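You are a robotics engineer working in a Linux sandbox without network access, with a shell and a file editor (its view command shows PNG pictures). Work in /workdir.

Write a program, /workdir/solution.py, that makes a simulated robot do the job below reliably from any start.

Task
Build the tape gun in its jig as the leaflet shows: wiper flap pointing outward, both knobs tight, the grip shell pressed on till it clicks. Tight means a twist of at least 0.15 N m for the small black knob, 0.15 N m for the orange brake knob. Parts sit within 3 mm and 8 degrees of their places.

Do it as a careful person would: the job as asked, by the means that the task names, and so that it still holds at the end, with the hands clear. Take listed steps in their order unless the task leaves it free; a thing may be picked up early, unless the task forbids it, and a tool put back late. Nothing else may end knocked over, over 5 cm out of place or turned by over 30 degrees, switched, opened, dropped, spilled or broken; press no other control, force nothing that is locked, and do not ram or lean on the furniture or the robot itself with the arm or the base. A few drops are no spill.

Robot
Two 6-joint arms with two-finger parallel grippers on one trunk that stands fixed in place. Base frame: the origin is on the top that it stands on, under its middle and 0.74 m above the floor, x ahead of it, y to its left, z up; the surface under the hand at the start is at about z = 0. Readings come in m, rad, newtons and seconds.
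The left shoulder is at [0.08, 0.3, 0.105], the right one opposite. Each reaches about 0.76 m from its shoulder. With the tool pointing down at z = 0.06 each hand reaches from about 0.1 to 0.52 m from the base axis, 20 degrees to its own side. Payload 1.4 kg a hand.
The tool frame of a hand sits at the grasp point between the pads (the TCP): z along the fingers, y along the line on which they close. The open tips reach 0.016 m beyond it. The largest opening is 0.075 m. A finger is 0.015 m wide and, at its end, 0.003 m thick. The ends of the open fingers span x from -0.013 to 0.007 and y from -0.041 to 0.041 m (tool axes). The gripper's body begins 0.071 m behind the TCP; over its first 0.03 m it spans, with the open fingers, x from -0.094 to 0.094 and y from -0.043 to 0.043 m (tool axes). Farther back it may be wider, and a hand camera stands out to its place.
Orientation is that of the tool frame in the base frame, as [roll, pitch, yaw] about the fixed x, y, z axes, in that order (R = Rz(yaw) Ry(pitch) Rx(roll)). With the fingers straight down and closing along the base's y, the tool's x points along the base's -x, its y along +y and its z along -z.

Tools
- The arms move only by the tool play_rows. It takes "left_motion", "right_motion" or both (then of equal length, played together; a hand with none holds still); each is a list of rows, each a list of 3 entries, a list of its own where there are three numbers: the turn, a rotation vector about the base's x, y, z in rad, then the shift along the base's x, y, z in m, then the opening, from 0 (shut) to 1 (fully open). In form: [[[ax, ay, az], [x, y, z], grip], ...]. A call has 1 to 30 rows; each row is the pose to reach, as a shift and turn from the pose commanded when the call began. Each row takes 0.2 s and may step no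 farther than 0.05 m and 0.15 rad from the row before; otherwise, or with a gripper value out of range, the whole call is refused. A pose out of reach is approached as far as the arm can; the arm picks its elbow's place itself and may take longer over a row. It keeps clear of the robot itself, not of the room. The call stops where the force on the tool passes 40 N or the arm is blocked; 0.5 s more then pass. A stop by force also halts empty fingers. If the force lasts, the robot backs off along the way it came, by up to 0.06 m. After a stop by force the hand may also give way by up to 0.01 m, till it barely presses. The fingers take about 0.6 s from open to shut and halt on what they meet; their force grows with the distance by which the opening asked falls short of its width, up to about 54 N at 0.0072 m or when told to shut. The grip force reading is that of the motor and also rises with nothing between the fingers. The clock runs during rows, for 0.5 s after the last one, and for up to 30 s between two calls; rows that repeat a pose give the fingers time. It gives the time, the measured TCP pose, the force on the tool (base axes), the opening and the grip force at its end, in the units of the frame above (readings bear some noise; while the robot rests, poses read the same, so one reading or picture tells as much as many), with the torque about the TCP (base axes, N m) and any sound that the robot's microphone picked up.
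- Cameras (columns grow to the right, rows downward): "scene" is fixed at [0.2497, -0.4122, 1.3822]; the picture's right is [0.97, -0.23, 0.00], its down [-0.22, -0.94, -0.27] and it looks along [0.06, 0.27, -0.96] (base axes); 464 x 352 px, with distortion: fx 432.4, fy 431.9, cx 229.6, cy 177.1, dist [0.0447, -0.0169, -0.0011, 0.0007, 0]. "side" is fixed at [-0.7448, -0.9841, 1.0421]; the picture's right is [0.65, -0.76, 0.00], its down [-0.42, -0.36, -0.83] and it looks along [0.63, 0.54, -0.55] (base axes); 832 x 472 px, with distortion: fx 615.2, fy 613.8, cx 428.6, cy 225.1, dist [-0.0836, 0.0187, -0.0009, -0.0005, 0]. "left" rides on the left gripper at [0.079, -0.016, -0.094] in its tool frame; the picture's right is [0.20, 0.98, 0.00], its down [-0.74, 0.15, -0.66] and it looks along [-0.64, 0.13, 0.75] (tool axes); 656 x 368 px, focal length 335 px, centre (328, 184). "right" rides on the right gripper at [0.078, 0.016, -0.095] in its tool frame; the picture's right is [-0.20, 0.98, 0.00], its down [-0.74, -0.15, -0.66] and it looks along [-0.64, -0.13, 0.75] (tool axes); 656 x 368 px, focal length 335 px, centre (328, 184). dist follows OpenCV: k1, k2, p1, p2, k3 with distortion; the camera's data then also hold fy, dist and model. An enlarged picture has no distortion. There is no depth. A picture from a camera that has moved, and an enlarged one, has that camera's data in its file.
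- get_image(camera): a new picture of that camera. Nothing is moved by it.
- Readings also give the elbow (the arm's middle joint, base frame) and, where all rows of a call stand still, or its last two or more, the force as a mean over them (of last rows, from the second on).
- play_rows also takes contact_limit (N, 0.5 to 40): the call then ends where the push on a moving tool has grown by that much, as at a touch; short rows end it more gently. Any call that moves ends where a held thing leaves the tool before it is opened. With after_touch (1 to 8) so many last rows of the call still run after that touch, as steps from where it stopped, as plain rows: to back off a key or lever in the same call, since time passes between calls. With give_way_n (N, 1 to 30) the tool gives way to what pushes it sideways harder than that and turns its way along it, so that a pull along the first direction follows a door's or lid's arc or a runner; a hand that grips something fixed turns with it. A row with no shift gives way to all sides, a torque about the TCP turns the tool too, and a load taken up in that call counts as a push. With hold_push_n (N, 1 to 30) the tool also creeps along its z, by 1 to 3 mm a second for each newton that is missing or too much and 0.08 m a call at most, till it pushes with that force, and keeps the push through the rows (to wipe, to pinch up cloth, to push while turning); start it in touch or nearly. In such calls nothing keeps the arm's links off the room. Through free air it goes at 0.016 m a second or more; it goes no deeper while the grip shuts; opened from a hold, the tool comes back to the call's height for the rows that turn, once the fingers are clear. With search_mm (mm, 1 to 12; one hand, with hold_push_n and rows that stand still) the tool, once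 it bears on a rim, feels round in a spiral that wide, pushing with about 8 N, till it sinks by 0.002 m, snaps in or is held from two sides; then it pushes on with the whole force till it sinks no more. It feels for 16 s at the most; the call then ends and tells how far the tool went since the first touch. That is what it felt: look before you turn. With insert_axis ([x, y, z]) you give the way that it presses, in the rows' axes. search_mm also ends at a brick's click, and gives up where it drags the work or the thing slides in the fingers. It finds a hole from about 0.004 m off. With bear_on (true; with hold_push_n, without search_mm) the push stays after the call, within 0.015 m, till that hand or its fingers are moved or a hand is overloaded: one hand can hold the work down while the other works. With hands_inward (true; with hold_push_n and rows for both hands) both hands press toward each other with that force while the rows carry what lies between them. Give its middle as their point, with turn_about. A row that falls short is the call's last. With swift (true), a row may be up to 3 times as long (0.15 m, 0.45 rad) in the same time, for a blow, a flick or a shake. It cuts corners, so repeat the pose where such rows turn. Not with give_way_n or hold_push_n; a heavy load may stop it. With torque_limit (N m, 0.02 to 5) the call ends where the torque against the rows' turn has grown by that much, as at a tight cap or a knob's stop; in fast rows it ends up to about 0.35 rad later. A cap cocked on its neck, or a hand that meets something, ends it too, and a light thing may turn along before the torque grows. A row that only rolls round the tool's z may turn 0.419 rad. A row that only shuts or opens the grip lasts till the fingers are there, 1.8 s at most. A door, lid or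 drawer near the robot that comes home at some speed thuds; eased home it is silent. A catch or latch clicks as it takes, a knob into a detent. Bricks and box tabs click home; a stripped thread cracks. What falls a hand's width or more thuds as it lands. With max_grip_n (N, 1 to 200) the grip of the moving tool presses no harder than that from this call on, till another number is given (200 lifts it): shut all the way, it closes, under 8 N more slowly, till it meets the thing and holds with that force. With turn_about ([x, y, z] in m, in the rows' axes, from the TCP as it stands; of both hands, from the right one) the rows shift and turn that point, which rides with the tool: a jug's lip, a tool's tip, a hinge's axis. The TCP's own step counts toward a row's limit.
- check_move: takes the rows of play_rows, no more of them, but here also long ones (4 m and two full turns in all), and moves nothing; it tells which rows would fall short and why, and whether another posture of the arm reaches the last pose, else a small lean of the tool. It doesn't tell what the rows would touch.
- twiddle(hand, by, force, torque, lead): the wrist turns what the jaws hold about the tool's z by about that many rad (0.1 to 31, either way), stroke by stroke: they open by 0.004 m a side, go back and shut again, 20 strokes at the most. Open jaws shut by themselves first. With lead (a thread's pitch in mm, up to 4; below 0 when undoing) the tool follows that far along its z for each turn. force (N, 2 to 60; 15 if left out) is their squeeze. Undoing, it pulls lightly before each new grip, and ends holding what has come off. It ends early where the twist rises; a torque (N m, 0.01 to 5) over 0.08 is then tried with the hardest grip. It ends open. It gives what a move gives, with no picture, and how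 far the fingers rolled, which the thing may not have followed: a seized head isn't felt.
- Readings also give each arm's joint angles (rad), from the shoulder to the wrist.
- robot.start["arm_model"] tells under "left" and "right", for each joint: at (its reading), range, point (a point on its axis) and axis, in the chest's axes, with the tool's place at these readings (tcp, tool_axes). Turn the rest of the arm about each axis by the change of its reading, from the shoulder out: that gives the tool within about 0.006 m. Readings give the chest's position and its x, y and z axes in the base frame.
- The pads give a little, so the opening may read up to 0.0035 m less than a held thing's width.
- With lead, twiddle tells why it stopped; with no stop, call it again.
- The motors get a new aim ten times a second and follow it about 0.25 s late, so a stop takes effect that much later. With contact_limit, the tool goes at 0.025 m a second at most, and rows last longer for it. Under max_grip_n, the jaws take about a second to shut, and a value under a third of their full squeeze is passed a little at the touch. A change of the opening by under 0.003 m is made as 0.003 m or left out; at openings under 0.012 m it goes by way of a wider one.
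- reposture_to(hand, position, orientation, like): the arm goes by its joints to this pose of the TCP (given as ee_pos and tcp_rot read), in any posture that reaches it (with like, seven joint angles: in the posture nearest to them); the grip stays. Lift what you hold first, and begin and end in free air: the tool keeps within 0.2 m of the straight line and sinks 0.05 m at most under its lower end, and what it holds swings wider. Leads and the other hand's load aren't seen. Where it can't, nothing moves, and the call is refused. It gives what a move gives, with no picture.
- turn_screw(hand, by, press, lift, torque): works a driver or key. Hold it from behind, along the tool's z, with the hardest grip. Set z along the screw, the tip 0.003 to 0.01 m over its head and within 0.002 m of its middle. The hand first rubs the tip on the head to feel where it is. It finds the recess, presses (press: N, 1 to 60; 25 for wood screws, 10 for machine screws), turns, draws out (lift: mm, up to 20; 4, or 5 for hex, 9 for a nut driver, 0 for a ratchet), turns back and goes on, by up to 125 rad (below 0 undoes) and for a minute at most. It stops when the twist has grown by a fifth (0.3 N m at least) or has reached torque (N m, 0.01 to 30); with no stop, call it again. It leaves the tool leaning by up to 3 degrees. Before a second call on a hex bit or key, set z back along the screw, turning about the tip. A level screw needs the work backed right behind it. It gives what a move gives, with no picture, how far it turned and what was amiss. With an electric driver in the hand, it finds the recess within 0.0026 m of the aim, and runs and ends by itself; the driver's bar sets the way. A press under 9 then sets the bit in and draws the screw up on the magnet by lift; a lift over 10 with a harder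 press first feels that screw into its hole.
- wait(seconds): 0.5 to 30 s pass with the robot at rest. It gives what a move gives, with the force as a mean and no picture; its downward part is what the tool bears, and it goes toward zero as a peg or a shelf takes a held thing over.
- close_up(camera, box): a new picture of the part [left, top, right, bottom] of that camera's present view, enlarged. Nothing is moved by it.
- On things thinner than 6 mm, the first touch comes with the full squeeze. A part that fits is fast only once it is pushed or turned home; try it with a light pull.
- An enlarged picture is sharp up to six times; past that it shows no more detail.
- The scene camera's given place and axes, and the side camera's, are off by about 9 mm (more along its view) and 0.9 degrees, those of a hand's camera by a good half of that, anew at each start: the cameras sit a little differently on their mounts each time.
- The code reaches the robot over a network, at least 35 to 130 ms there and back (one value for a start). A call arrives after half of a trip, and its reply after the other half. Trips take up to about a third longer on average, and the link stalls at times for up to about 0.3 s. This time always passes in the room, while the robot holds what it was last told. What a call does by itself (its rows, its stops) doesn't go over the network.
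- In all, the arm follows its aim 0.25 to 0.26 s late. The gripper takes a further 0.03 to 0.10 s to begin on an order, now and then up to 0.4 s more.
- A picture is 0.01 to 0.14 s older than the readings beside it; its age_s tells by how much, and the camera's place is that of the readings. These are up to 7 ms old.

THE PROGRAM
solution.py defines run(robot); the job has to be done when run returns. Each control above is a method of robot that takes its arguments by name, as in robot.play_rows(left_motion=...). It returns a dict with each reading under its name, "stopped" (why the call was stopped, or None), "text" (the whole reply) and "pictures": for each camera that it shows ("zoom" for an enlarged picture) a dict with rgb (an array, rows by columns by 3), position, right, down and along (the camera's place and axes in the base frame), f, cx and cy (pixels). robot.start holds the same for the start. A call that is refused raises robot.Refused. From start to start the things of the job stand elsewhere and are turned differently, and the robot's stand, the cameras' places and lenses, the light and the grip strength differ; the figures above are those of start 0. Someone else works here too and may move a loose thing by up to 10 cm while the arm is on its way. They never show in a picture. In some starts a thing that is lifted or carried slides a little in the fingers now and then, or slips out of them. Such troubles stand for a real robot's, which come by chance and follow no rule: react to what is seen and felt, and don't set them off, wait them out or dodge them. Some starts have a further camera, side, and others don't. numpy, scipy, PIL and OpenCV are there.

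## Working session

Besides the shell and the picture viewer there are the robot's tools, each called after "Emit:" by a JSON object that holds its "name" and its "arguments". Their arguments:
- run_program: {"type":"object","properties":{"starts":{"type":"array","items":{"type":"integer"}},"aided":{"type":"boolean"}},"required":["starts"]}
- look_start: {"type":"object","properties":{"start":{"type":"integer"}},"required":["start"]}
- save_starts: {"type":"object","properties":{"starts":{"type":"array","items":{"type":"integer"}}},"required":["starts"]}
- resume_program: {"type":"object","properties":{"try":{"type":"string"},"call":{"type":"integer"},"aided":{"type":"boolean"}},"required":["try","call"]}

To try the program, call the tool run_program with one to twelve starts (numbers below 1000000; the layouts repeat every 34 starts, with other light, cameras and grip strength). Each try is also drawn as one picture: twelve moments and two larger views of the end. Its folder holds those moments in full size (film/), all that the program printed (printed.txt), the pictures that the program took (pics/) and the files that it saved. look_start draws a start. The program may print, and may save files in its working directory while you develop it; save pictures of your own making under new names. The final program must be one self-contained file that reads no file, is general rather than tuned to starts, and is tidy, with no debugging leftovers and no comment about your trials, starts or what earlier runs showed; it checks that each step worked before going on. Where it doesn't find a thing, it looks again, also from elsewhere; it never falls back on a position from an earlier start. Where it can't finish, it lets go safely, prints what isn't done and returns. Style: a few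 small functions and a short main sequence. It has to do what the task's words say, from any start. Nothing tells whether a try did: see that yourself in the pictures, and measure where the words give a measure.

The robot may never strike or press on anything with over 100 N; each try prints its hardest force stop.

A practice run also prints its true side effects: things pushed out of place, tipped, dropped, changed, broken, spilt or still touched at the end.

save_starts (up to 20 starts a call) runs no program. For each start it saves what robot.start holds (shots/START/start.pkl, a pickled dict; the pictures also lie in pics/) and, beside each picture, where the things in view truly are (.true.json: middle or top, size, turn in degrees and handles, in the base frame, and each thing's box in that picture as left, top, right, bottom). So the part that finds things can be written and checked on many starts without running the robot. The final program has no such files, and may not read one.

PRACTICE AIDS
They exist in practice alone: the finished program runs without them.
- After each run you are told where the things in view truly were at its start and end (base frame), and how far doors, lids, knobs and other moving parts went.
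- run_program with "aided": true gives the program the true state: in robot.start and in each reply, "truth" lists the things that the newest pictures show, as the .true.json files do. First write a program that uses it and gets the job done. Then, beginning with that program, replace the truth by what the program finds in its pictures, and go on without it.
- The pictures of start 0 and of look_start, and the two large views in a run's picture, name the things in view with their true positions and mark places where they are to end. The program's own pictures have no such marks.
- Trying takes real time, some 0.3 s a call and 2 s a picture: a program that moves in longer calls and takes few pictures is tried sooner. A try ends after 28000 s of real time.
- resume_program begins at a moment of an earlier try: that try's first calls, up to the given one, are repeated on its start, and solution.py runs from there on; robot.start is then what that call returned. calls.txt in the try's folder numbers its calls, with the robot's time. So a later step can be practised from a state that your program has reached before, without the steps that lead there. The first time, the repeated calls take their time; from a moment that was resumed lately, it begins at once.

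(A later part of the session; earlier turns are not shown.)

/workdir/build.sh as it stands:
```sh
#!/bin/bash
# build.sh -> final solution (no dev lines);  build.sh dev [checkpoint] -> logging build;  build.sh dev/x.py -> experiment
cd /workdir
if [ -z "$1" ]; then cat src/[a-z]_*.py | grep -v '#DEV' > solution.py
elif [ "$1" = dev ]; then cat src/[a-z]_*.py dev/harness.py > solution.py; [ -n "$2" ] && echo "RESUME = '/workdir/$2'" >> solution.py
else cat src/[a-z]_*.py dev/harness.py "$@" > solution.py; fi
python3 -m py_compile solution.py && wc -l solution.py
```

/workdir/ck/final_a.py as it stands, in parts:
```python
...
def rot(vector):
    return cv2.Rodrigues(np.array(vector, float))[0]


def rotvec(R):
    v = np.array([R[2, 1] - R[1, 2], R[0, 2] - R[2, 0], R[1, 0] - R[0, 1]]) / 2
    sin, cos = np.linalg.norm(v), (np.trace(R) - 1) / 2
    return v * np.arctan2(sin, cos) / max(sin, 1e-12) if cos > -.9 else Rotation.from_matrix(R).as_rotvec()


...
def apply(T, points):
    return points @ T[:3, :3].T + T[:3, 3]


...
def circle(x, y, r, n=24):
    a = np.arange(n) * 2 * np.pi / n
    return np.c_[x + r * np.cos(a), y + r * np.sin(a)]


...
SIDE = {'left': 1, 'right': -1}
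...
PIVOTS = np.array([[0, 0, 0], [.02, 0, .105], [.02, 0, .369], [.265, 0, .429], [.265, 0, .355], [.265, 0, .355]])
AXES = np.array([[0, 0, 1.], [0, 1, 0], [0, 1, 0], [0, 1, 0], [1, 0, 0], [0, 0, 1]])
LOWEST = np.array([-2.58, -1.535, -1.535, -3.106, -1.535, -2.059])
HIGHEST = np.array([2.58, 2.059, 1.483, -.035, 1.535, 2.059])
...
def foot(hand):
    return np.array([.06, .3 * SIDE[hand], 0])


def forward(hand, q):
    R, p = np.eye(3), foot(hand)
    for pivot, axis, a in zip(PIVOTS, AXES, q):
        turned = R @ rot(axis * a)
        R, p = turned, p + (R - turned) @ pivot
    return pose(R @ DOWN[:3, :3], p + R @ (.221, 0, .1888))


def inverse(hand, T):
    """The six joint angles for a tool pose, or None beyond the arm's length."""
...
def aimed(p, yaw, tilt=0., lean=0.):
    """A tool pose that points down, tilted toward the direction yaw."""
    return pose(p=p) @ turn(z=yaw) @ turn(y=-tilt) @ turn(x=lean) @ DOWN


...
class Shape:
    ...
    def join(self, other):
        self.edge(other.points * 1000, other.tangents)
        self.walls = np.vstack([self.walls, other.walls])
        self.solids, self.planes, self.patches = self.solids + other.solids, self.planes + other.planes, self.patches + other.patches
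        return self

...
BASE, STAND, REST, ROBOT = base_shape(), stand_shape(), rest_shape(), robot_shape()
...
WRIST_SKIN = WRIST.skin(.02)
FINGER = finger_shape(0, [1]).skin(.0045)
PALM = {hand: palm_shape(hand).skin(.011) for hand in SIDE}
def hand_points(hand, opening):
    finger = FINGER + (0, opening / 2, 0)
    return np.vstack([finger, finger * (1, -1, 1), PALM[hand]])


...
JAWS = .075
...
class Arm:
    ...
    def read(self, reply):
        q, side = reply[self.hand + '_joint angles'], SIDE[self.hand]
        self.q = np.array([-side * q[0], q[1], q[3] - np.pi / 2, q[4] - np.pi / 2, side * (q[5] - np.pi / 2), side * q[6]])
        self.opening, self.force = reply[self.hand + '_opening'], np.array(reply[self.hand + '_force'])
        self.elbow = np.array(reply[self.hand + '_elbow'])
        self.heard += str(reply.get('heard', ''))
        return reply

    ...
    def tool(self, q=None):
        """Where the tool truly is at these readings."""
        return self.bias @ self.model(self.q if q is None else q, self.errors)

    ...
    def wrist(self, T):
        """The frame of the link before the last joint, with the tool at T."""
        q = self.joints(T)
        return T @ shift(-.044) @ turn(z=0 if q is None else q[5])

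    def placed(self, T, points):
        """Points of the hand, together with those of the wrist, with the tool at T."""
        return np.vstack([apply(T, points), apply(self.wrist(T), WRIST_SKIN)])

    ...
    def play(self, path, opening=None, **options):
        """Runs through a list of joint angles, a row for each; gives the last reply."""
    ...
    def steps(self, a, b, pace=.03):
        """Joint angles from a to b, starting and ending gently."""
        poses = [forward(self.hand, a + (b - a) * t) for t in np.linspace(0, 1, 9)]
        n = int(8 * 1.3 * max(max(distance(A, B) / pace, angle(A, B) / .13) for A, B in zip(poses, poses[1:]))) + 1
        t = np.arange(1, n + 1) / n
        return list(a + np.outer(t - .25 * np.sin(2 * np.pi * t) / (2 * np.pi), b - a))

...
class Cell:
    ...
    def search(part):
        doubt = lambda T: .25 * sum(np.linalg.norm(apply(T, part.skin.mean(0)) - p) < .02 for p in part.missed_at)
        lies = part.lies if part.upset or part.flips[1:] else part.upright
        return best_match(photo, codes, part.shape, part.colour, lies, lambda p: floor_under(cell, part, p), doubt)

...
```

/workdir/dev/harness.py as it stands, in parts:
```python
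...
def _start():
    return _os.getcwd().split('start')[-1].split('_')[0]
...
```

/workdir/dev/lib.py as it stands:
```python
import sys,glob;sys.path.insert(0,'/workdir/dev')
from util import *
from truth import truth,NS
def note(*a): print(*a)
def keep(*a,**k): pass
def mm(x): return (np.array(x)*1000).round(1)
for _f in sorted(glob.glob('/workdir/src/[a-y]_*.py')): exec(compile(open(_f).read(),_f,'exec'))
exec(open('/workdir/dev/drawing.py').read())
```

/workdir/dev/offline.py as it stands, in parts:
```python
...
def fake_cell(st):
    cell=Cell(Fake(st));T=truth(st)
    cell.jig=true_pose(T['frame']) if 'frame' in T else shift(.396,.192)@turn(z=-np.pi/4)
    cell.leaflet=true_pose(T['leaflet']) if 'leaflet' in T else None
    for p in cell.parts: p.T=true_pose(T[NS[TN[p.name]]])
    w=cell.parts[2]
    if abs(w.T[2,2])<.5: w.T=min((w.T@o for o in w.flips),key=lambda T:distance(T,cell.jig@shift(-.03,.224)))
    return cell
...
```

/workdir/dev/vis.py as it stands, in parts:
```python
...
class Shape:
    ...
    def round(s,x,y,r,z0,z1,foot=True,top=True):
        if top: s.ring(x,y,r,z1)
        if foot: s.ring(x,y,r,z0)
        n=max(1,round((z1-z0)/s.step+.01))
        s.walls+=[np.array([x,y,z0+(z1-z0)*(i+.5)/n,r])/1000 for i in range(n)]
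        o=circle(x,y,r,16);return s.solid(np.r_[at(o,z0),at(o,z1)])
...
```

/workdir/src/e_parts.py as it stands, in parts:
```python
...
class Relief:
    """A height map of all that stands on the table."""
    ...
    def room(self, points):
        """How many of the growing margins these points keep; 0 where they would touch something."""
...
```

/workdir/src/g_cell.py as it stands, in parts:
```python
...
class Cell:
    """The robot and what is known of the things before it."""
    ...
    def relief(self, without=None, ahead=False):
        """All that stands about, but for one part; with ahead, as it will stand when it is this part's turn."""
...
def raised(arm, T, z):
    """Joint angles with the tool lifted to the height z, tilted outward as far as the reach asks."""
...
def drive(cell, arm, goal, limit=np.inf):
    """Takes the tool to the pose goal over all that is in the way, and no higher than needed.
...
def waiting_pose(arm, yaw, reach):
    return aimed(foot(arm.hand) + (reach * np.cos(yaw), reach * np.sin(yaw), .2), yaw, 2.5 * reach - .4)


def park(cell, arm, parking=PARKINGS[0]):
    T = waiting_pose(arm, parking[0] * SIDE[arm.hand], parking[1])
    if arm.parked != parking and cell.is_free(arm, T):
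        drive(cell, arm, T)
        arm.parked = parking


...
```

```bash
cd /workdir; ls runs/039_start212; head -5 runs/039_start212/calls.txt | cut -c1-250; grep -n -i "reach\|stopp\|block" runs/039_start212/calls.txt runs/039_start207/calls.txt | cut -c1-260 | head -30; sed -n 455,500p runs/039_start212/calls.txt | cut -c1-200
```

```text
calls.txt
film
film.png
pics
printed.txt
solution.py
1 1.5 s play_rows
2 3.6 s play_rows
3 8.1 s play_rows
4 8.2 s get_image
5 9.8 s play_rows
455 1019.5 s close_up
456 1019.7 s close_up
457 1019.8 s close_up
458 1019.9 s close_up
459 1020.1 s close_up
460 1020.2 s close_up
461 1020.3 s close_up
462 1023.3 s play_rows
463 1028.8 s play_rows
464 1028.9 s get_image
465 1030.8 s close_up
466 1032.2 s close_up
467 1035.5 s play_rows
468 1038.1 s play_rows
469 1038.3 s get_image
470 1038.5 s close_up
471 1043.9 s play_rows
472 1050.0 s play_rows
473 1051.6 s play_rows
474 1054.8 s play_rows
475 1056.2 s play_rows
476 1057.5 s play_rows
477 1063.6 s play_rows
478 1063.8 s get_image
479 1064.1 s close_up
480 1070.6 s play_rows
481 1070.7 s get_image
482 1071.0 s close_up
483 1076.5 s play_rows
484 1079.5 s play_rows
485 1082.5 s play_rows
486 1085.5 s play_rows
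487 1088.6 s play_rows
488 1091.6 s play_rows
489 1094.4 s play_rows
490 1095.9 s play_rows
491 1097.9 s play_rows
492 1098.0 s get_image
493 1098.4 s close_up
494 1106.5 s play_rows
495 1107.9 s play_rows
496 1108.1 s get_image
497 1108.2 s close_up
498 1108.3 s close_up
499 1108.5 s close_up
500 1108.6 s close_up
```

View /workdir/runs/039_start212/film.png

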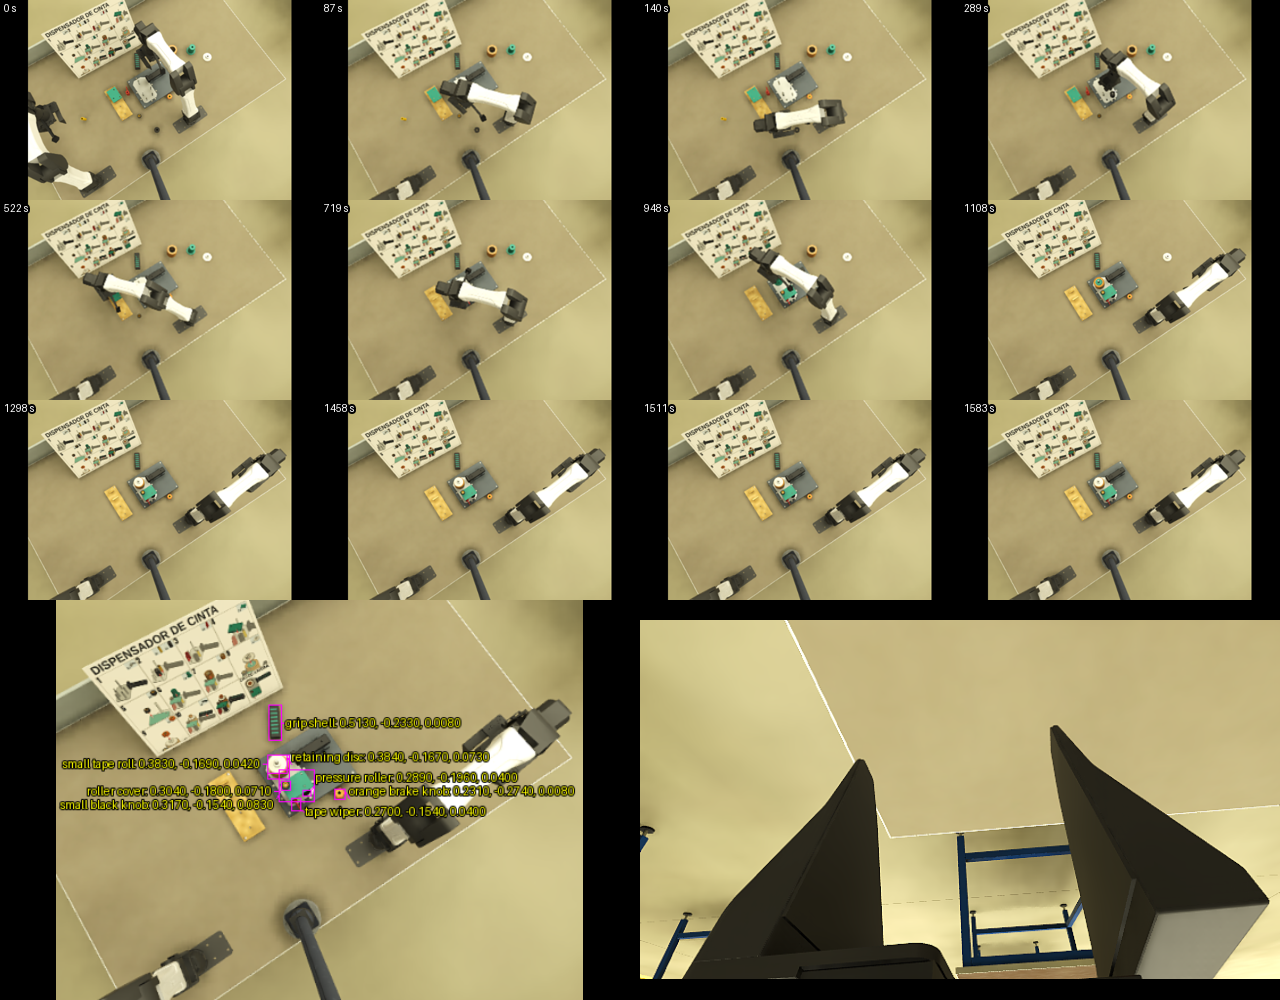

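```bash
cd /workdir && sed -n '545,600p' runs/039_start212/calls.txt | grep -v close_up | tr '\n' ';'; ./build.sh dev
```

```text
546 1186.7 s play_rows;547 1194.9 s play_rows;548 1198.4 s play_rows;549 1199.6 s play_rows;550 1201.6 s play_rows;551 1208.4 s play_rows;552 1211.6 s play_rows;553 1211.7 s get_image;563 1215.6 s play_rows;564 1224.2 s play_rows;565 1230.9 s play_rows;566 1231.9 s play_rows;567 1233.1 s play_rows;568 1235.2 s play_rows;569 1241.9 s play_rows;570 1245.1 s play_rows;571 1245.2 s get_image;581 1249.1 s play_rows;582 1255.7 s play_rows;583 1256.9 s play_rows;584 1258.1 s play_rows;585 1264.9 s play_rows;586 1265.0 s get_image;596 1268.8 s play_rows;597 1277.1 s play_rows;598 1283.9 s play_rows;599 1284.9 s play_rows;600 1286.1 s play_rows;2013 solution.py
```

Emit:
{"name": "run_program", "arguments": {"starts": [212,207]}}

```text
start 212: the program ran to its end; ended at 1553 s after 677 calls; force stops 0; side effects: none; picture: runs/040_start212/film.png
truly, at the start (base frame, m): pressure roller middle [0.112, -0.11, 0.025], turned -178.0 degrees; guide roller middle [0.381, 0.193, 0.025], turned -94.0 degrees; tape wiper middle [0.387, -0.09, 0.025], turned 160.0 degrees; roller cover middle [0.408, -0.016, 0.02], turned -89.0 degrees; tape hub middle [0.397, -0.538, 0.026], turned -94.0 degrees; small tape roll middle [0.448, -0.433, 0.024], turned 144.0 degrees; retaining disc middle [0.31, -0.597, 0.007], turned 113.0 degrees; small black knob middle [0.232, -0.07, 0.008], turned -36.0 degrees; orange brake knob middle [0.231, -0.274, 0.008], turned 153.0 degrees; grip shell middle [0.513, -0.233, 0.008], turned -119.0 degrees; tape gun frame middle [0.344, -0.234, 0.053], turned 0.0 degrees; tape gun leaflet middle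 [0.696, -0.107, 0.133], turned -92.0 degrees
truly, at the end (base frame, m): pressure roller middle [0.291, -0.196, 0.04], turned 70.0 degrees; guide roller middle [0.324, -0.209, 0.04], turned -59.0 degrees; tape wiper middle [0.271, -0.154, 0.04], turned 0.0 degrees; roller cover middle [0.304, -0.18, 0.071], turned 0.0 degrees; tape hub middle [0.385, -0.168, 0.041], turned -33.0 degrees; small tape roll middle [0.385, -0.168, 0.042], turned -176.0 degrees; retaining disc middle [0.386, -0.168, 0.073], turned -180.0 degrees; small black knob middle [0.318, -0.154, 0.083], turned -44.0 degrees; orange brake knob middle [0.385, -0.168, 0.088], turned -162.0 degrees; grip shell middle [0.38, -0.282, 0.048], turned -1.0 degrees
The tape gun is built.

start 207: the program ran to its end; ended at 1542 s after 719 calls; force stops 0; side effects: none; picture: runs/040_start207/film.png
truly, at the start (base frame, m): pressure roller middle [0.359, 0.151, 0.025], turned -91.0 degrees; guide roller middle [0.494, 0.045, 0.025], turned -72.0 degrees; tape wiper middle [0.401, 0.101, 0.025], turned 156.0 degrees; roller cover middle [0.381, -0.012, 0.019], turned -94.0 degrees; tape hub middle [0.515, -0.21, 0.026], turned 49.0 degrees; small tape roll middle [0.462, -0.49, 0.024], turned -26.0 degrees; retaining disc middle [0.271, -0.481, 0.007], turned -140.0 degrees; small black knob middle [0.473, -0.125, 0.008], turned -120.0 degrees; orange brake knob middle [0.349, -0.385, 0.008], turned 39.0 degrees; grip shell middle [0.14, -0.403, 0.008], turned 175.0 degrees; tape gun frame middle [0.344, -0.234, 0.053], turned 0.0 degrees
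truly, at the end (base frame, m): pressure roller middle [0.29, -0.196, 0.04], turned 166.0 degrees; guide roller middle [0.324, -0.208, 0.04], turned -135.0 degrees; tape wiper middle [0.27, -0.155, 0.04], turned 1.0 degrees; roller cover middle [0.303, -0.18, 0.071], turned 0.0 degrees; tape hub middle [0.384, -0.168, 0.041], turned 58.0 degrees; small tape roll middle [0.383, -0.168, 0.042], turned 24.0 degrees; retaining disc middle [0.385, -0.167, 0.073], turned -69.0 degrees; small black knob middle [0.318, -0.154, 0.083], turned -106.0 degrees; orange brake knob middle [0.385, -0.167, 0.088], turned 79.0 degrees; grip shell middle [0.38, -0.282, 0.048], turned -180.0 degrees; tape gun frame middle [0.344, -0.234, 0.053], turned 0.0 degrees
A step went wrong: the pressure roller is not where it was.
A step went wrong: the right arm was held up on its way.
The tape gun is built.
```

```bash
cd /workdir; grep -B5 -A8 "held up" runs/040_start207/log.txt | cut -c1-150; grep -A6 "orange knob right\|orange knob left" runs/040_start212/log.txt | cut -c1-150 | head -24; grep "travel lack" runs/040_*/log.txt; cat > dev/oor.py <<'E'
import json,sys,glob
for run in sorted(sum((glob.glob('/workdir/runs/'+p) for p in sys.argv[1:]),[])):
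    for l in open(run+'/log.jsonl'):
        e=json.loads(l);t=e['r'].get('text','')
        for x in t.split('\n'):
            if 'out of reach' in x:
                h=x.split()[0];print(run[-12:],e['n'],h,x[x.index('(')+1:][:80],e['r'][h+'_ee_pos'],e['r'][h+'_joint angles'])
E
python3 dev/oor.py '040_*' '036_*' '031_*'
```

```text
[651]    fit 115 orange knob share 0.82 n 209 d [ 0.1 -0.  -0.1] z [  -0.6    4.7 1000. ]
[651]    tight after 38.4 [ 0.1 -0.  -0.1] 
[651] checkpoint done orange knob real 1839
[663] grip shell right cost 4.9  [-0. -0. -1.] [-0. -0. -1.]
[665]    stopped: out of reach
[665] TROUBLE the right arm was held up on its way 
[678] grip shell right cost 5.4  [ 0.0283  0.3408 -0.9397] [ 0.      0.342  -0.9397]
[682]    fit 116 grip shell share 0.92 n 471 d [0.7 1.2 1.9] z [  -4.2   -5.6 1000. ]
[687]    shut 29.3 [ 0.3  0.2  0.2 -2.2  2.8 -1. ] [ 0.   0.5 -0.8]
[691]    fit 117 held share 0.92 n 506 d [ -2.5   0.1  -0.9 -34.   -7.7 -12.5]
[691]    fit 118 jig share 0.79 n 106 d [ 0.3 -0.5 -0. ]
[691]    off [ 0.2 -4.1] tool [ -0.9  -0.8  -8.6 -36.7 -17.4  -8.3]
[694]    fit 119 held share 0.89 n 507 d [ 0.   0.  -0.1 -1.   4.   1.5]
[694]    fit 120 jig share 0.82 n 122 d [ 0.5  0.4 -0.4]
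[515] orange knob right cost 8.7  [ 0.4532 -0.2112 -0.866 ] [ 0.4309  0.2536 -0.866 ]
[519]    fit 100 orange knob share 0.85 n 216 d [ 0.4 -0.7  0. ] z [  -0.8    2.9 1000. ]
[519] orange knob right cost 10.2  [ 0.5767 -0.2874 -0.7647] [ 0.554  0.326 -0.766]
[523]    fit 101 orange knob share 0.73 n 217 d [0.6 0.6 0.1] z [  -3.7   -1.3 1000. ]
[528]    shut 28.1 [-0.3 -0.7 -0.  -0.9 -4.5 -0.9] [0.3 0.8 0.2]
[532]    fit 102 held share 0.66 n 185 d [ -0.9  -0.    1.1  -8.6   3.1 -16.4]
[532]    jig not seen 0.6374063158262795 18
[532]    off [-0.  -0.4] tool [ -4.   -0.3  -4.8  -9.6   7.2 -13.9]
[535]    fit 103 held share 0.69 n 178 d [ -0.1  -0.3   0.1 -28.2   0.1 -27.7]
031_start138 988 right row 1: the arm can't take that pose from this posture; short by 0.0 m and 0.052  [0.3514, -0.4638, 0.0251] [-0.546, 0.538, 0.0, 1.559, 1.126, 1.497, -0.021]
036_start168 379 left row 3: the arm would meet the robot's body; short by 0.005 m and 0.0 rad) [0.0337, -0.1566, 0.0587] [1.644, 0.744, 0.0, 1.052, 1.159, 1.492, -0.478]
036_start168 380 left row 1: the arm would meet the robot's body; short by 0.008 m and 0.0 rad) [0.0338, -0.1567, 0.0588] [1.644, 0.744, 0.0, 1.052, 1.159, 1.491, -0.478]
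036_start168 382 left row 1: the arm would meet the robot's body; short by 0.004 m and 0.0 rad) [0.0342, -0.157, 0.0583] [1.642, 0.744, 0.0, 1.054, 1.157, 1.491, -0.482]
036_start188 279 right row 28: the arm would meet the other arm; short by 0.013 m and 0.017 rad) [0.1744, 0.2689, 0.1838] [1.438, 0.686, 0.0, 0.871, 0.754, 1.902, 0.401]
040_start207 665 right row 9: the arm would meet the robot's body; short by 0.007 m and 0.017 rad) [0.1286, -0.4061, 0.0718] [-1.065, -0.408, 0.0, 2.354, 1.196, 1.641, 0.482]
```

```bash
cd /workdir && grep -l check_move runs/*/log.jsonl dev/*.py 2>/dev/null | head; f=$(grep -l check_move runs/*/log.jsonl | head -1); [ -n "$f" ] && grep check_move $f | python3 -c "
import sys,json
seen=set()
for l in sys.stdin:
    e=json.loads(l);t=e['r']['text'];k=''.join(c for c in t if c.isalpha())[:150]
    if k not in seen and len(seen)<8: seen.add(k);print(list(e['r']),t[:420])
"; cat dev/x_138.py | head -20
```

```text
dev/x6.py
RESUME='/workdir/runs/031_start138/ck_done_orange_knob.pkl'
_resumed=resumed
def resumed(cell,todo):
    todo=_resumed(cell,todo)
    for a in cell.arms: a.aim=a.q;a.parked=False

    todo[0].T=None;todo[0].upset=True;_state['n']=610

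    return todo
```

```bash
cd /workdir && cat > dev/x_self.py <<'E'
def run(robot):
    cell=Cell(robot);rng=np.random.default_rng(int(_start()));out=[]
    for arm in cell.arms:
        arm.play(arm.steps(arm.aim, raised(arm, arm.tool(), .19)))
        drive(cell, arm, waiting_pose(arm, arm.q[0], .24));park(cell, arm)
    arm=cell.arms[int(_start())%2];s=SIDE[arm.hand];drive(cell,arm,waiting_pose(arm,0,.26))
    start=forward(arm.hand,arm.aim);relief=Relief([(ROBOT,np.eye(4))]);pts=hand_points(arm.hand,JAWS)
    row=lambda T:[rotvec(T[:3,:3]@start[:3,:3].T).tolist(),(T[:3,3]-start[:3,3]).tolist(),1.]
    t0=_time.time()
    while len(out)<1500 and _time.time()-t0<1200:
        if rng.random()<.6: a=rng.uniform(-1.9,1.9);p=foot(arm.hand)+rng.uniform(.08,.26)*np.r_[np.cos(a),np.sin(a),0]
        else: p=np.r_[rng.uniform(.03,.25),-s*rng.uniform(-.15,.3),0]
        p[2]=rng.uniform(.01,.06) if rng.random()<.6 else rng.uniform(.06,.2)
        T=aimed(p,rng.uniform(0,6.3),rng.uniform(-1,1),rng.normal()*.06);q=inverse(arm.hand,T)
        if q is None or min((q-LOWEST).min(),(HIGHEST-q).min())<.06: continue
        pl=arm.placed(T,pts);room=relief.room(pl)
        if room==0 and rng.random()<.8: continue
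        mid=aimed(foot(arm.hand)+np.r_[.3*np.cos(q[0]*.7),.3*np.sin(q[0]*.7),.2],q[0]*.7,.3);qm=inverse(arm.hand,mid)
        rows=[row(forward(arm.hand,qm+(q-qm)*t)) for t in (0,.25,.5,.75,1)]
        try: r=robot.check_move(**{arm.hand+'_motion':rows})['text']
        except robot.Refused as e: r='REFUSED '+str(e)
        out.append((arm.hand,T,q,room,r))
    _pickle.dump(out,open('self.pkl','wb'));print(len(out))
E
./build.sh dev/x_self.py
```

```text
2036 solution.py
```

Emit:
{"name": "run_program", "arguments": {"starts": [36,37]}}

```text
start 36: the program ran to its end; ended at 182 s after 1507 calls; force stops 0; side effects: none; picture: runs/041_start36/film.png
truly, at the start (base frame, m): pressure roller middle [0.455, 0.1, 0.025], turned -100.0 degrees; guide roller middle [0.523, -0.301, 0.025], turned 2.0 degrees; tape wiper middle [0.49, -0.196, 0.025], turned 39.0 degrees; roller cover middle [0.413, -0.06, 0.02], turned -90.0 degrees; tape hub middle [0.539, -0.558, 0.026], turned -120.0 degrees; small tape roll middle [0.145, -0.512, 0.024], turned 98.0 degrees; retaining disc middle [0.261, -0.475, 0.007], turned 122.0 degrees; small black knob middle [0.321, 0.035, 0.008], turned -146.0 degrees; orange brake knob middle [0.218, -0.372, 0.008], turned 89.0 degrees; grip shell middle [0.508, -0.387, 0.008], turned -11.0 degrees; tape gun frame middle [0.344, -0.284, 0.053], turned 0.0 degrees
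truly, at the end (base frame, m): pressure roller middle [0.455, 0.1, 0.025], turned -100.0 degrees; guide roller middle [0.523, -0.301, 0.025], turned 2.0 degrees; tape wiper middle [0.49, -0.196, 0.025], turned 39.0 degrees; roller cover middle [0.413, -0.06, 0.02], turned -90.0 degrees; tape hub middle [0.539, -0.558, 0.026], turned -120.0 degrees; small tape roll middle [0.145, -0.512, 0.024], turned 98.0 degrees; retaining disc middle [0.261, -0.475, 0.007], turned 122.0 degrees; small black knob middle [0.321, 0.035, 0.008], turned -146.0 degrees; orange brake knob middle [0.218, -0.372, 0.008], turned 89.0 degrees; grip shell middle [0.508, -0.387, 0.008], turned -11.0 degrees; tape gun frame middle [0.344, -0.284, 0.053], turned 0.0 degrees
1500

start 37: the program ran to its end; ended at 106 s after 1507 calls; force stops 0; side effects: none; picture: runs/041_start37/film.png
truly, at the start (base frame, m): pressure roller middle [0.359, 0.151, 0.025], turned -91.0 degrees; guide roller middle [0.494, 0.045, 0.025], turned -72.0 degrees; tape wiper middle [0.401, 0.101, 0.025], turned 156.0 degrees; roller cover middle [0.381, -0.012, 0.019], turned -94.0 degrees; tape hub middle [0.515, -0.21, 0.026], turned 49.0 degrees; small tape roll middle [0.462, -0.49, 0.024], turned -26.0 degrees; retaining disc middle [0.271, -0.481, 0.007], turned -140.0 degrees; small black knob middle [0.473, -0.125, 0.008], turned -120.0 degrees; orange brake knob middle [0.349, -0.385, 0.008], turned 39.0 degrees; grip shell middle [0.14, -0.403, 0.008], turned 175.0 degrees; tape gun frame middle [0.344, -0.234, 0.053], turned 0.0 degrees
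truly, at the end (base frame, m): pressure roller middle [0.359, 0.151, 0.025], turned -91.0 degrees; guide roller middle [0.494, 0.045, 0.025], turned -72.0 degrees; tape wiper middle [0.401, 0.101, 0.025], turned 156.0 degrees; roller cover middle [0.381, -0.012, 0.019], turned -94.0 degrees; tape hub middle [0.515, -0.21, 0.026], turned 49.0 degrees; small tape roll middle [0.462, -0.49, 0.024], turned -26.0 degrees; retaining disc middle [0.271, -0.481, 0.007], turned -140.0 degrees; small black knob middle [0.473, -0.125, 0.008], turned -120.0 degrees; orange brake knob middle [0.349, -0.385, 0.008], turned 39.0 degrees; grip shell middle [0.14, -0.403, 0.008], turned 175.0 degrees; tape gun frame middle [0.344, -0.234, 0.053], turned 0.0 degrees; tape gun leaflet middle [0.682, -0.158, 0.133], turned -90.0 degrees
1500
```

```bash
cd /workdir && python3 - <<'E'
import pickle,re,collections,numpy as np
for st in 36,37:
    D=pickle.load(open('runs/041_start%d/self.pkl'%st,'rb'))
    c=collections.Counter();ex={}
    for h,T,q,room,r in D:
        k=re.sub(r'[-\d.,]+','#',r)[:130];c[k]+=1;ex[k]=r
    for k,n in c.most_common(7): print(n,repr(ex[k][:330]))
    for room in range(5): print(room,sum(d[3]==room for d in D),sum(d[3]==room and 'short' in d[4] for d in D))
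E
```

```text
1202 'every row is in reach'
168 "left hand would fall short: row 5 (row 5: the arm would meet the robot's body; short by 0.007 m and 0.07 rad; no clear posture reaches the last pose from here)"
34 'left hand would fall short: row 5 (row 5: joint 6 at its end (1 is at the shoulder); short by 0.023 m and 2.112 rad; another posture of the arm reaches the last pose)'
23 "left hand would fall short: row 4, 5 (row 4: the arm would meet the robot's body; short by 0.005 m and 0.017 rad; no clear posture reaches the last pose from here; it does with the tool turned by [-0.419, 0.209, -0.227] rad about the base axes)"
17 "left hand would fall short: row 3, 4, 5 (row 3: the arm would meet the robot's body; short by 0.006 m and 0.087 rad; no clear posture reaches the last pose from here)"
12 'left hand would fall short: row 5 (row 5: joint 6 at its end (1 is at the shoulder); short by 0.029 m and 2.182 rad; no clear posture reaches the last pose from here; it does with the tool turned by [-0.105, 0.227, -0.087] rad about the base axes)'
8 "left hand would fall short: row 2, 3, 4, 5 (row 2: the arm would meet the robot's body; short by 0.027 m and 0.157 rad; another posture of the arm reaches the last pose)"
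0 207 152
1 56 24
2 60 24
3 145 45
4 1032 53
1234 'every row is in reach'
148 "right hand would fall short: row 5 (row 5: the arm would meet the robot's body; short by 0.051 m and 0.279 rad; no clear posture reaches the last pose from here; it does with the tool turned by [-0.087, 0.454, -0.262] rad about the base axes)"
43 'right hand would fall short: row 5 (row 5: joint 6 at its end (1 is at the shoulder); short by 0.014 m and 2.042 rad; another posture of the arm reaches the last pose)'
27 "right hand would fall short: row 4, 5 (row 4: the arm would meet the robot's body; short by 0.06 m and 0.227 rad; no clear posture reaches the last pose from here)"
11 'right hand would fall short: row 5 (row 5: joint 6 at its end (1 is at the shoulder); short by 0.013 m and 2.042 rad; no clear posture reaches the last pose from here; it does with the tool turned by [0.209, 0.0, 0.157] rad about the base axes)'
10 "right hand would fall short: row 2, 3, 4, 5 (row 2: the arm would meet the robot's body; short by 0.045 m and 0.262 rad; another posture of the arm reaches the last pose)"
7 "right hand would fall short: row 3, 4, 5 (row 3: the arm would meet the robot's body; short by 0.029 m and 0.209 rad; no clear posture reaches the last pose from here)"
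0 200 136
1 40 15
2 59 23
3 120 34
4 1081 58
```

```bash
cd /workdir && cat > dev/selffit.py <<'E'
exec(open('/workdir/dev/offline.py').read())
import re
cell=fake_cell(0);A={a.hand:a for a in cell.arms}
for a in cell.arms: a.bend=lambda q,e:np.zeros(6)
D=[]
for st in 36,37:
    for h,T,q,room,r in pickle.load(open('/workdir/runs/041_start%d/self.pkl'%st,'rb')):
        if 'short' in r and not ("robot's body" in r and '5 (' in r and 'no clear posture' in r): continue
        m=re.search(r'short by ([\d.]+) m',r)
        D.append(dict(h=h,T=T,q=q,room=room,bad='short' in r,own=np.linalg.norm((T[:3,3]-foot(h))[:2])<.261 and np.linalg.norm(T[:2,3])>.2,by=float(m[1]) if m else 0))
def links(h,q):
    R,p=np.eye(3),foot(h);out=[]
    for pivot,axis,a in zip(PIVOTS,AXES,q):
        out.append(p+R@pivot);t=R@rot(axis*a);R,p=t,p+(R-t)@pivot
    return out
def seg(P,a,b):
    t=np.clip((P-a)@(b-a)/((b-a)@(b-a)),0,1);return np.linalg.norm(P-a-t[:,None]*(b-a),axis=1)
for d in D:
    a=A[d['h']];d['fing']=apply(d['T'],hand_points(d['h'],JAWS)[:2*len(FINGER)]);d['palm']=apply(d['T'],PALM[d['h']]);d['wr']=apply(a.wrist(d['T']),WRIST_SKIN);d['L']=links(d['h'],d['q'])
    d['all']=np.vstack([d['fing'],d['palm'],d['wr']])
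def best(x,y):
    o=np.argsort(x);x,y=x[o],y[o];err=np.cumsum(~y)+y.sum()-np.cumsum(y);i=err.argmin();return int(err[i]),round(float(x[i]),4),round(float(np.sort(x[y])[-3]),4)
if __name__=='__main__':
    O=[d for d in D if d['own']];y=np.array([d['bad'] for d in O]);print(len(O),y.sum())
    for H in .06,.08,.1,.12,.14,.17:
        x=np.array([seg(d['all'],foot(d['h']),foot(d['h'])+(0,0,H)).min() for d in O]);print('column',H,best(x,y))
        for k in .3,.6,1:
            x2=np.array([seg(d['all'],d['L'][1],d['L'][1]+k*(d['L'][2]-d['L'][1])).min() for d in O]);print('   +upper',k,[best(np.minimum(x,x2+c),y) for c in (0,.015,.03)])
E
python3 dev/selffit.py
```

```text
1719 242
column 0.06 (108, 0.0667, 0.1001)
   +upper 0.3 [(111, 0.0428, 0.0859), (110, 0.0578, 0.0958), (107, 0.0665, 0.1001)]
   +upper 0.6 [(113, 0.0428, 0.0859), (112, 0.0578, 0.0958), (108, 0.0665, 0.1001)]
   +upper 1 [(113, 0.0428, 0.0859), (112, 0.0578, 0.0958), (108, 0.0665, 0.1001)]
column 0.08 (102, 0.0666, 0.0985)
   +upper 0.3 [(111, 0.0428, 0.0859), (109, 0.0578, 0.0958), (105, 0.0633, 0.0985)]
   +upper 0.6 [(113, 0.0428, 0.0859), (111, 0.0578, 0.0958), (106, 0.0635, 0.0985)]
   +upper 1 [(113, 0.0428, 0.0859), (111, 0.0578, 0.0958), (106, 0.0635, 0.0985)]
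column 0.1 (98, 0.0668, 0.0981)
   +upper 0.3 [(111, 0.0428, 0.0859), (111, 0.0578, 0.0958), (102, 0.0668, 0.0981)]
   +upper 0.6 [(113, 0.0428, 0.0859), (113, 0.0553, 0.0958), (103, 0.0668, 0.0981)]
   +upper 1 [(113, 0.0428, 0.0859), (113, 0.0553, 0.0958), (103, 0.0668, 0.0981)]
column 0.12 (106, 0.0653, 0.0981)
   +upper 0.3 [(111, 0.0428, 0.0859), (118, 0.0549, 0.0958), (109, 0.0652, 0.0981)]
   +upper 0.6 [(113, 0.0428, 0.0859), (118, 0.0549, 0.0958), (110, 0.0653, 0.0981)]
   +upper 1 [(113, 0.0428, 0.0859), (118, 0.0549, 0.0958), (110, 0.0653, 0.0981)]
column 0.14 (119, 0.061, 0.0981)
   +upper 0.3 [(115, 0.0428, 0.0859), (120, 0.0578, 0.0958), (120, 0.061, 0.0981)]
   +upper 0.6 [(117, 0.0428, 0.0859), (122, 0.0578, 0.0958), (120, 0.061, 0.0981)]
   +upper 1 [(117, 0.0428, 0.0859), (122, 0.0578, 0.0958), (120, 0.061, 0.0981)]
column 0.17 (141, 0.0534, 0.0981)
   +upper 0.3 [(124, 0.0428, 0.0859), (138, 0.0526, 0.0958), (141, 0.0534, 0.0981)]
   +upper 0.6 [(126, 0.0403, 0.0859), (137, 0.0528, 0.0958), (141, 0.0534, 0.0981)]
   +upper 1 [(126, 0.0403, 0.0859), (137, 0.0528, 0.0958), (141, 0.0534, 0.0981)]
```

```bash
cd /workdir && cat > dev/selffit2.py <<'E'
__name__='x';exec(open('/workdir/dev/selffit.py').read())
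from scipy.optimize import minimize
O=[d for d in D if d['own']];y=np.array([d['bad'] for d in O])
M=lambda d:np.diag([1,SIDE[d['h']],1,1])
Ts=np.array([M(d)@d['T']@M(d) for d in O]);Ts[:,:3,3]-=foot('left')
Ws=np.array([M(d)@A[d['h']].wrist(d['T'])@M(d) for d in O]);Ws[:,:3,3]-=foot('left')
def dist(x,k):
    S=x[4:].reshape(-1,4);P=np.concatenate([Ts[:,:3,:3]@S[:k,:3].T+Ts[:,:3,3:],Ws[:,:3,:3]@S[k:,:3].T+Ws[:,:3,3:]],2)
    P=P-np.r_[x[2],x[3],0][:,None];dz=P[:,2]-np.clip(P[:,2],x[0],x[1])
    return np.sqrt(P[:,0]**2+P[:,1]**2+dz**2)-S[:,3]
def loss(x,k,t):
    d=dist(x,k);m=-t*np.log(np.exp(-d/t).sum(1)+1e-300);return np.logaddexp(0,np.where(y,m,-m)/t).mean()*t*100+1e-2*((x-x0)**2).sum()
for k,S in (2,[[0,0,-.05,.09],[0,0,-.15,.09],[0,0,-.24,.09]]),(5,[[0,0,-.01,.08],[0,0,-.1,.09],[-.08,0,-.1,.09],[.08,0,-.1,.09],[-.03,0,-.17,.09],[0,0,-.24,.09]]):
    x0=np.r_[0,.105,0,0,np.ravel(S)];x=x0
    for t in .006,.003,.0015: x=minimize(loss,x,args=(k,t),method='BFGS',options=dict(maxiter=150)).x
    m=dist(x,k).min(1);print('errors',((m<0)!=y).sum(),'worst bad',np.sort(m[y])[-6:].round(3),'worst ok',np.sort(m[~y])[:6].round(3));print(x[:4].round(3),x[4:].reshape(-1,4).round(3),np.bincount(dist(x,k).argmin(1)[y]))
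E
python3 dev/selffit2.py
```

```text
errors 74 worst bad [0.011 0.012 0.013 0.014 0.016 0.027] worst ok [-0.031 -0.019 -0.016 -0.015 -0.015 -0.012]
[ 0.     0.05  -0.027  0.001] [[-0.026 -0.002 -0.049  0.165]
 [ 0.095 -0.002 -0.116  0.104]
 [-0.    -0.    -0.24   0.09 ]] [203  39]
errors 63 worst bad [0.01  0.01  0.012 0.014 0.014 0.026] worst ok [-0.031 -0.011 -0.01  -0.01  -0.01  -0.01 ]
[-0.     0.05  -0.024  0.002] [[ 0.005 -0.017 -0.037  0.136]
 [-0.012  0.032 -0.03   0.126]
 [-0.066 -0.006 -0.054  0.149]
 [ 0.092 -0.002 -0.116  0.105]
 [-0.045 -0.123 -0.115  0.055]
 [-0.    -0.    -0.24   0.09 ]] [76 74 51 38  3]
```

```bash
cd /workdir && cat > dev/selffit3.py <<'E'
__name__='x';exec(open('/workdir/dev/selffit.py').read())
from scipy.optimize import minimize
O=[d for d in D if d['own']];y=np.array([d['bad'] for d in O])
P=np.array([(d['all']-foot(d['h']))*(1,SIDE[d['h']],1) for d in O]).astype(np.float32)
print(P.shape)
# occupancy: where points of allowed poses go / where refused poses go that allowed never do
im=[]
for z0,z1 in (-.02,.03),(.03,.06),(.06,.1),(.1,.14),(.14,.2),(.2,.26):
    a=np.zeros((130,130,3),np.uint8)
    for pts,c in (P[y].reshape(-1,3),(0,0,255)),(P[~y].reshape(-1,3),(0,160,0)):
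        p=pts[(pts[:,2]>z0)&(pts[:,2]<=z1)&(abs(pts[:,:2])<.129).all(1)];a[(65-p[:,0]*500).astype(int),(65-p[:,1]*500).astype(int)]=c
    a=cv2.resize(a,None,fx=3,fy=3,interpolation=0)
    for r in 60,80: cv2.circle(a,(195,195),int(r*1.5),(255,255,255))
    im.append(a)
cv2.imwrite('view/a.png',np.vstack([np.hstack(im[:3]),np.hstack(im[3:])]))
E
python3 dev/selffit3.py
```

```text
(1719, 2683, 3)
```

View /workdir/view/a.png

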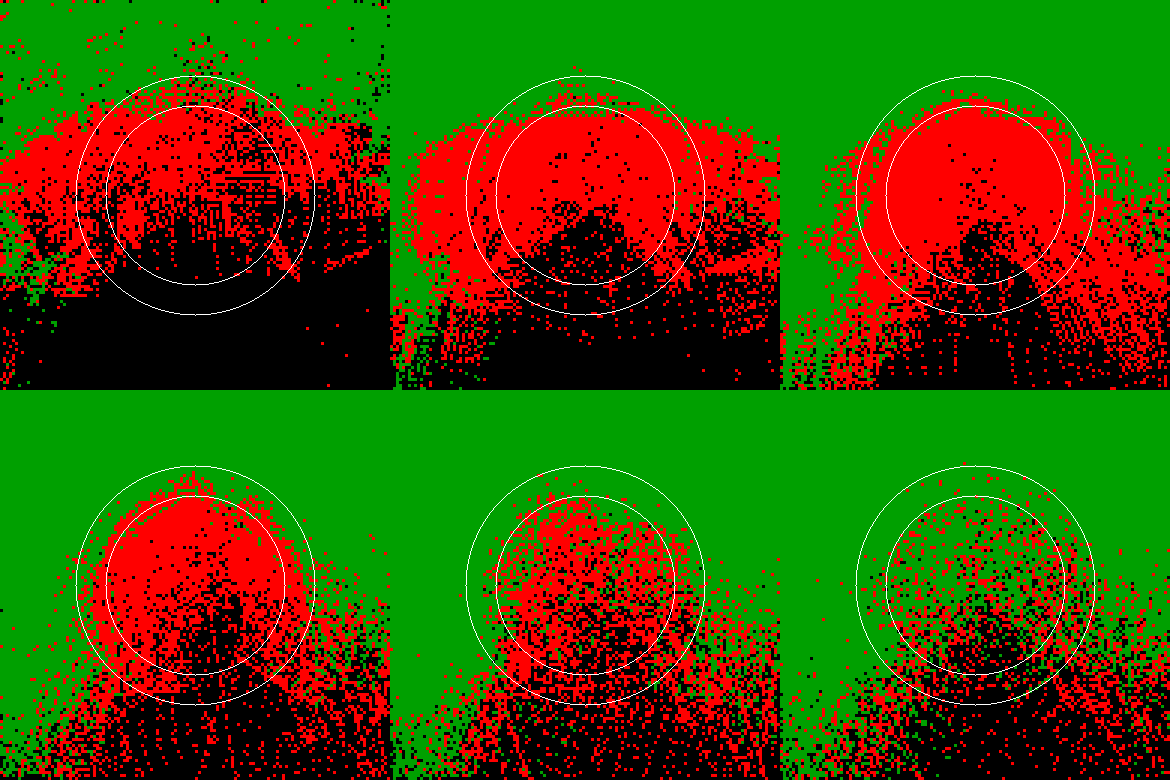

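```bash
cd /workdir && cat > dev/selffit2.py <<'E'
__name__='x';exec(open('/workdir/dev/selffit.py').read())
from scipy.optimize import minimize
O=[d for d in D if d['own']];y=np.array([d['bad'] for d in O])
M=lambda d:np.diag([1,SIDE[d['h']],1,1])
Ts=np.array([M(d)@d['T']@M(d) for d in O]);Ts[:,:3,3]-=foot('left')
def dist(x):
    S=x[5:].reshape(-1,4);P=Ts[:,:3,:3]@S[:,:3].T+Ts[:,:3,3:]
    a=np.sqrt((P[:,0]-x[4])**2+P[:,1]**2+(P[:,2]-np.clip(P[:,2],0,x[0]))**2)-S[:,3]
    b=np.sqrt(P[:,0]**2+(P[:,1]-np.clip(P[:,1],-x[1],x[1]))**2+(P[:,2]-x[2])**2)-S[:,3]-x[3]
    return np.c_[a,b]
def loss(x,t):
    d=dist(x);m=-t*np.log(np.exp(-d/t).sum(1)+1e-300);return np.logaddexp(0,np.where(y,m,-m)/t).mean()*t*100+1e-2*((x-x0)**2).sum()
for S in [[0,0,-.01,.08],[-.04,0,-.08,.1],[.08,0,-.1,.09]],[[0,.03,0,.07],[0,-.03,0,.07],[-.06,0,-.08,.09],[.08,0,-.1,.09],[-.03,0,-.15,.09]]:
    x0=np.r_[.1,.08,.01,0,0,np.ravel(S)];x=x0
    for t in .006,.003,.0015: x=minimize(loss,x,args=(t,),method='BFGS',options=dict(maxiter=150)).x
    m=dist(x).min(1);print('errors',((m<0)!=y).sum(),'worst bad',np.sort(m[y])[-6:].round(3),'worst ok',np.sort(m[~y])[:6].round(3));print(x[:5].round(3),x[5:].reshape(-1,4).round(3),np.bincount(dist(x).argmin(1)[y]))
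P=np.array([(d['all']-foot(d['h'])) for d in O]).astype(np.float32)
for H in .08,.11:
  a=np.sqrt(P[...,0]**2+P[...,1]**2+(P[...,2]-np.clip(P[...,2],0,H))**2).min(1)
  for L in .06,.08,.1,.12:
    b=np.sqrt(P[...,0]**2+(P[...,1]-np.clip(P[...,1],-L,L))**2+(P[...,2]-.01)**2).min(1)
    print(H,L,[best(np.minimum(a,b+c),y) for c in (-.01,0,.01)])
E
python3 dev/selffit2.py
```

```text
errors 38 worst bad [0.006 0.006 0.008 0.009 0.01  0.012] worst ok [-0.017 -0.013 -0.011 -0.006 -0.005 -0.004]
[ 0.103  0.066  0.03  -0.017  0.005] [[-0.01   0.037 -0.015  0.087]
 [-0.033 -0.003 -0.047  0.126]
 [ 0.082 -0.015 -0.11   0.081]] [16 60 37 40 82  7]
errors 25 worst bad [0.004 0.005 0.006 0.006 0.006 0.007] worst ok [-0.015 -0.009 -0.007 -0.006 -0.003 -0.003]
[ 0.12   0.07   0.032 -0.017  0.005] [[-0.008  0.043 -0.01   0.079]
 [-0.011 -0.029 -0.002  0.08 ]
 [-0.036 -0.001 -0.069  0.126]
 [ 0.087 -0.017 -0.12   0.074]
 [-0.03   0.    -0.15   0.09 ]] [12  3 64 36  0 45 32 44  6]
0.08 0.06 [(79, 0.051, 0.0718), (67, 0.061, 0.0718), (62, 0.0643, 0.0758)]
0.08 0.08 [(94, 0.038, 0.0718), (80, 0.0466, 0.0718), (71, 0.0635, 0.0723)]
0.08 0.1 [(115, 0.0341, 0.0718), (104, 0.0452, 0.0718), (92, 0.0481, 0.0718)]
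0.08 0.12 [(143, 0.0317, 0.0711), (134, 0.0377, 0.0718), (118, 0.0477, 0.0718)]
0.11 0.06 [(71, 0.051, 0.0659), (65, 0.0576, 0.0664), (64, 0.062, 0.0758)]
0.11 0.08 [(86, 0.0432, 0.0659), (73, 0.0466, 0.0659), (66, 0.0533, 0.0705)]
0.11 0.1 [(110, 0.0284, 0.0659), (95, 0.0443, 0.0659), (83, 0.0533, 0.0701)]
0.11 0.12 [(136, 0.0277, 0.0659), (127, 0.0377, 0.0659), (111, 0.0477, 0.0701)]
```

```bash
cd /workdir && cat > dev/selffit3.py <<'E'
__name__='x';exec(open('/workdir/dev/selffit.py').read())
from scipy.optimize import minimize
O=[d for d in D if not d['own']];y=np.array([d['bad'] for d in O]);print(len(O),y.sum())
M=lambda d:np.diag([1,SIDE[d['h']],1,1])
Ts=np.array([M(d)@d['T']@M(d) for d in O])
S=np.array([[-.01,.04,-.008,.08],[-.01,-.033,-.004,.08],[-.036,0,-.069,.126],[.087,-.017,-.12,.074]])
H=(Ts[:,:3,:3]@S[:,:3].T+Ts[:,:3,3:]).transpose(0,2,1)
L=np.array([np.array(d['L'])*(1,SIDE[d['h']],1) for d in O])
F=np.stack([L[:,2]+(L[:,3]-L[:,2])*t for t in np.linspace(0,1,9)]+[L[:,4],(L[:,4]+H[:,2])/2],1)
def sg(P,a,b):
    a,b=np.array(a,float),np.array(b,float);t=np.clip((P-a)@(b-a)/((b-a)@(b-a)),0,1);return np.linalg.norm(P-a-t[...,None]*(b-a),axis=-1)
feet=np.min([np.minimum(sg(H,(.065,s,0),(.065,s,.12)),sg(H,(.06,s-.07,.032),(.06,s+.07,.032))+.017)-S[:,3] for s in (.3,-.3)],0).min(1)
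def dist(x):
    return np.c_[feet,(sg(H,(x[0],0,0),(x[0],0,x[1]))-S[:,3]-x[2]).min(1),(sg(H,(x[3],0,.1),(x[4],0,.5))-S[:,3]-x[5]).min(1),
      (sg(F[:,:9],(x[3],0,.1),(x[4],0,.5))-x[6]).min(1),(sg(F[:,9:],(x[3],0,.1),(x[4],0,.5))-x[7]).min(1)]
def loss(x,t):
    d=dist(x);m=-t*np.log(np.exp(-d/t).sum(1)+1e-300);return np.logaddexp(0,np.where(y,m,-m)/t).mean()*t*100+1e-2*((x-x0)**2).sum()
x=x0=np.r_[0,.1,0,0,-.144,-.03,.07,.07]
for t in .006,.003,.0015: x=minimize(loss,x,args=(t,),method='BFGS').x
m=dist(x).min(1);print('errors',((m<0)!=y).sum(),'worst bad',np.sort(m[y])[-10:].round(3),'worst ok',np.sort(m[~y])[:6].round(3));print(x.round(3),np.bincount(dist(x).argmin(1)[y]))
q1=np.array([-d['q'][0]*SIDE[d['h']] for d in O]);m2=dist(x)[:,:2].min(1)
for lo in np.arange(1.3,2.,.05):
    k=(q1>=lo)&(q1<lo+.05)&(m2>0);print('%.2f %d/%d'%(lo,y[k].sum(),k.sum()),end='; ')
E
python3 dev/selffit3.py
```

```text
1122 163
errors 25 worst bad [0.002 0.003 0.003 0.004 0.004 0.005 0.007 0.009 0.011 0.018] worst ok [-0.017 -0.01  -0.009 -0.009 -0.007 -0.005]
[-0.001  0.06  -0.012 -0.058 -0.14  -0.012  0.09   0.124] [84 39 10  4 26]
1.30 0/75; 1.35 0/73; 1.40 3/65; 1.45 4/42; 1.50 1/34; 1.55 1/24; 1.60 2/12; 1.65 3/14; 1.70 2/8; 1.75 1/8; 1.80 1/6; 1.85 3/3; 1.90 3/8; 1.95 0/2; 
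```

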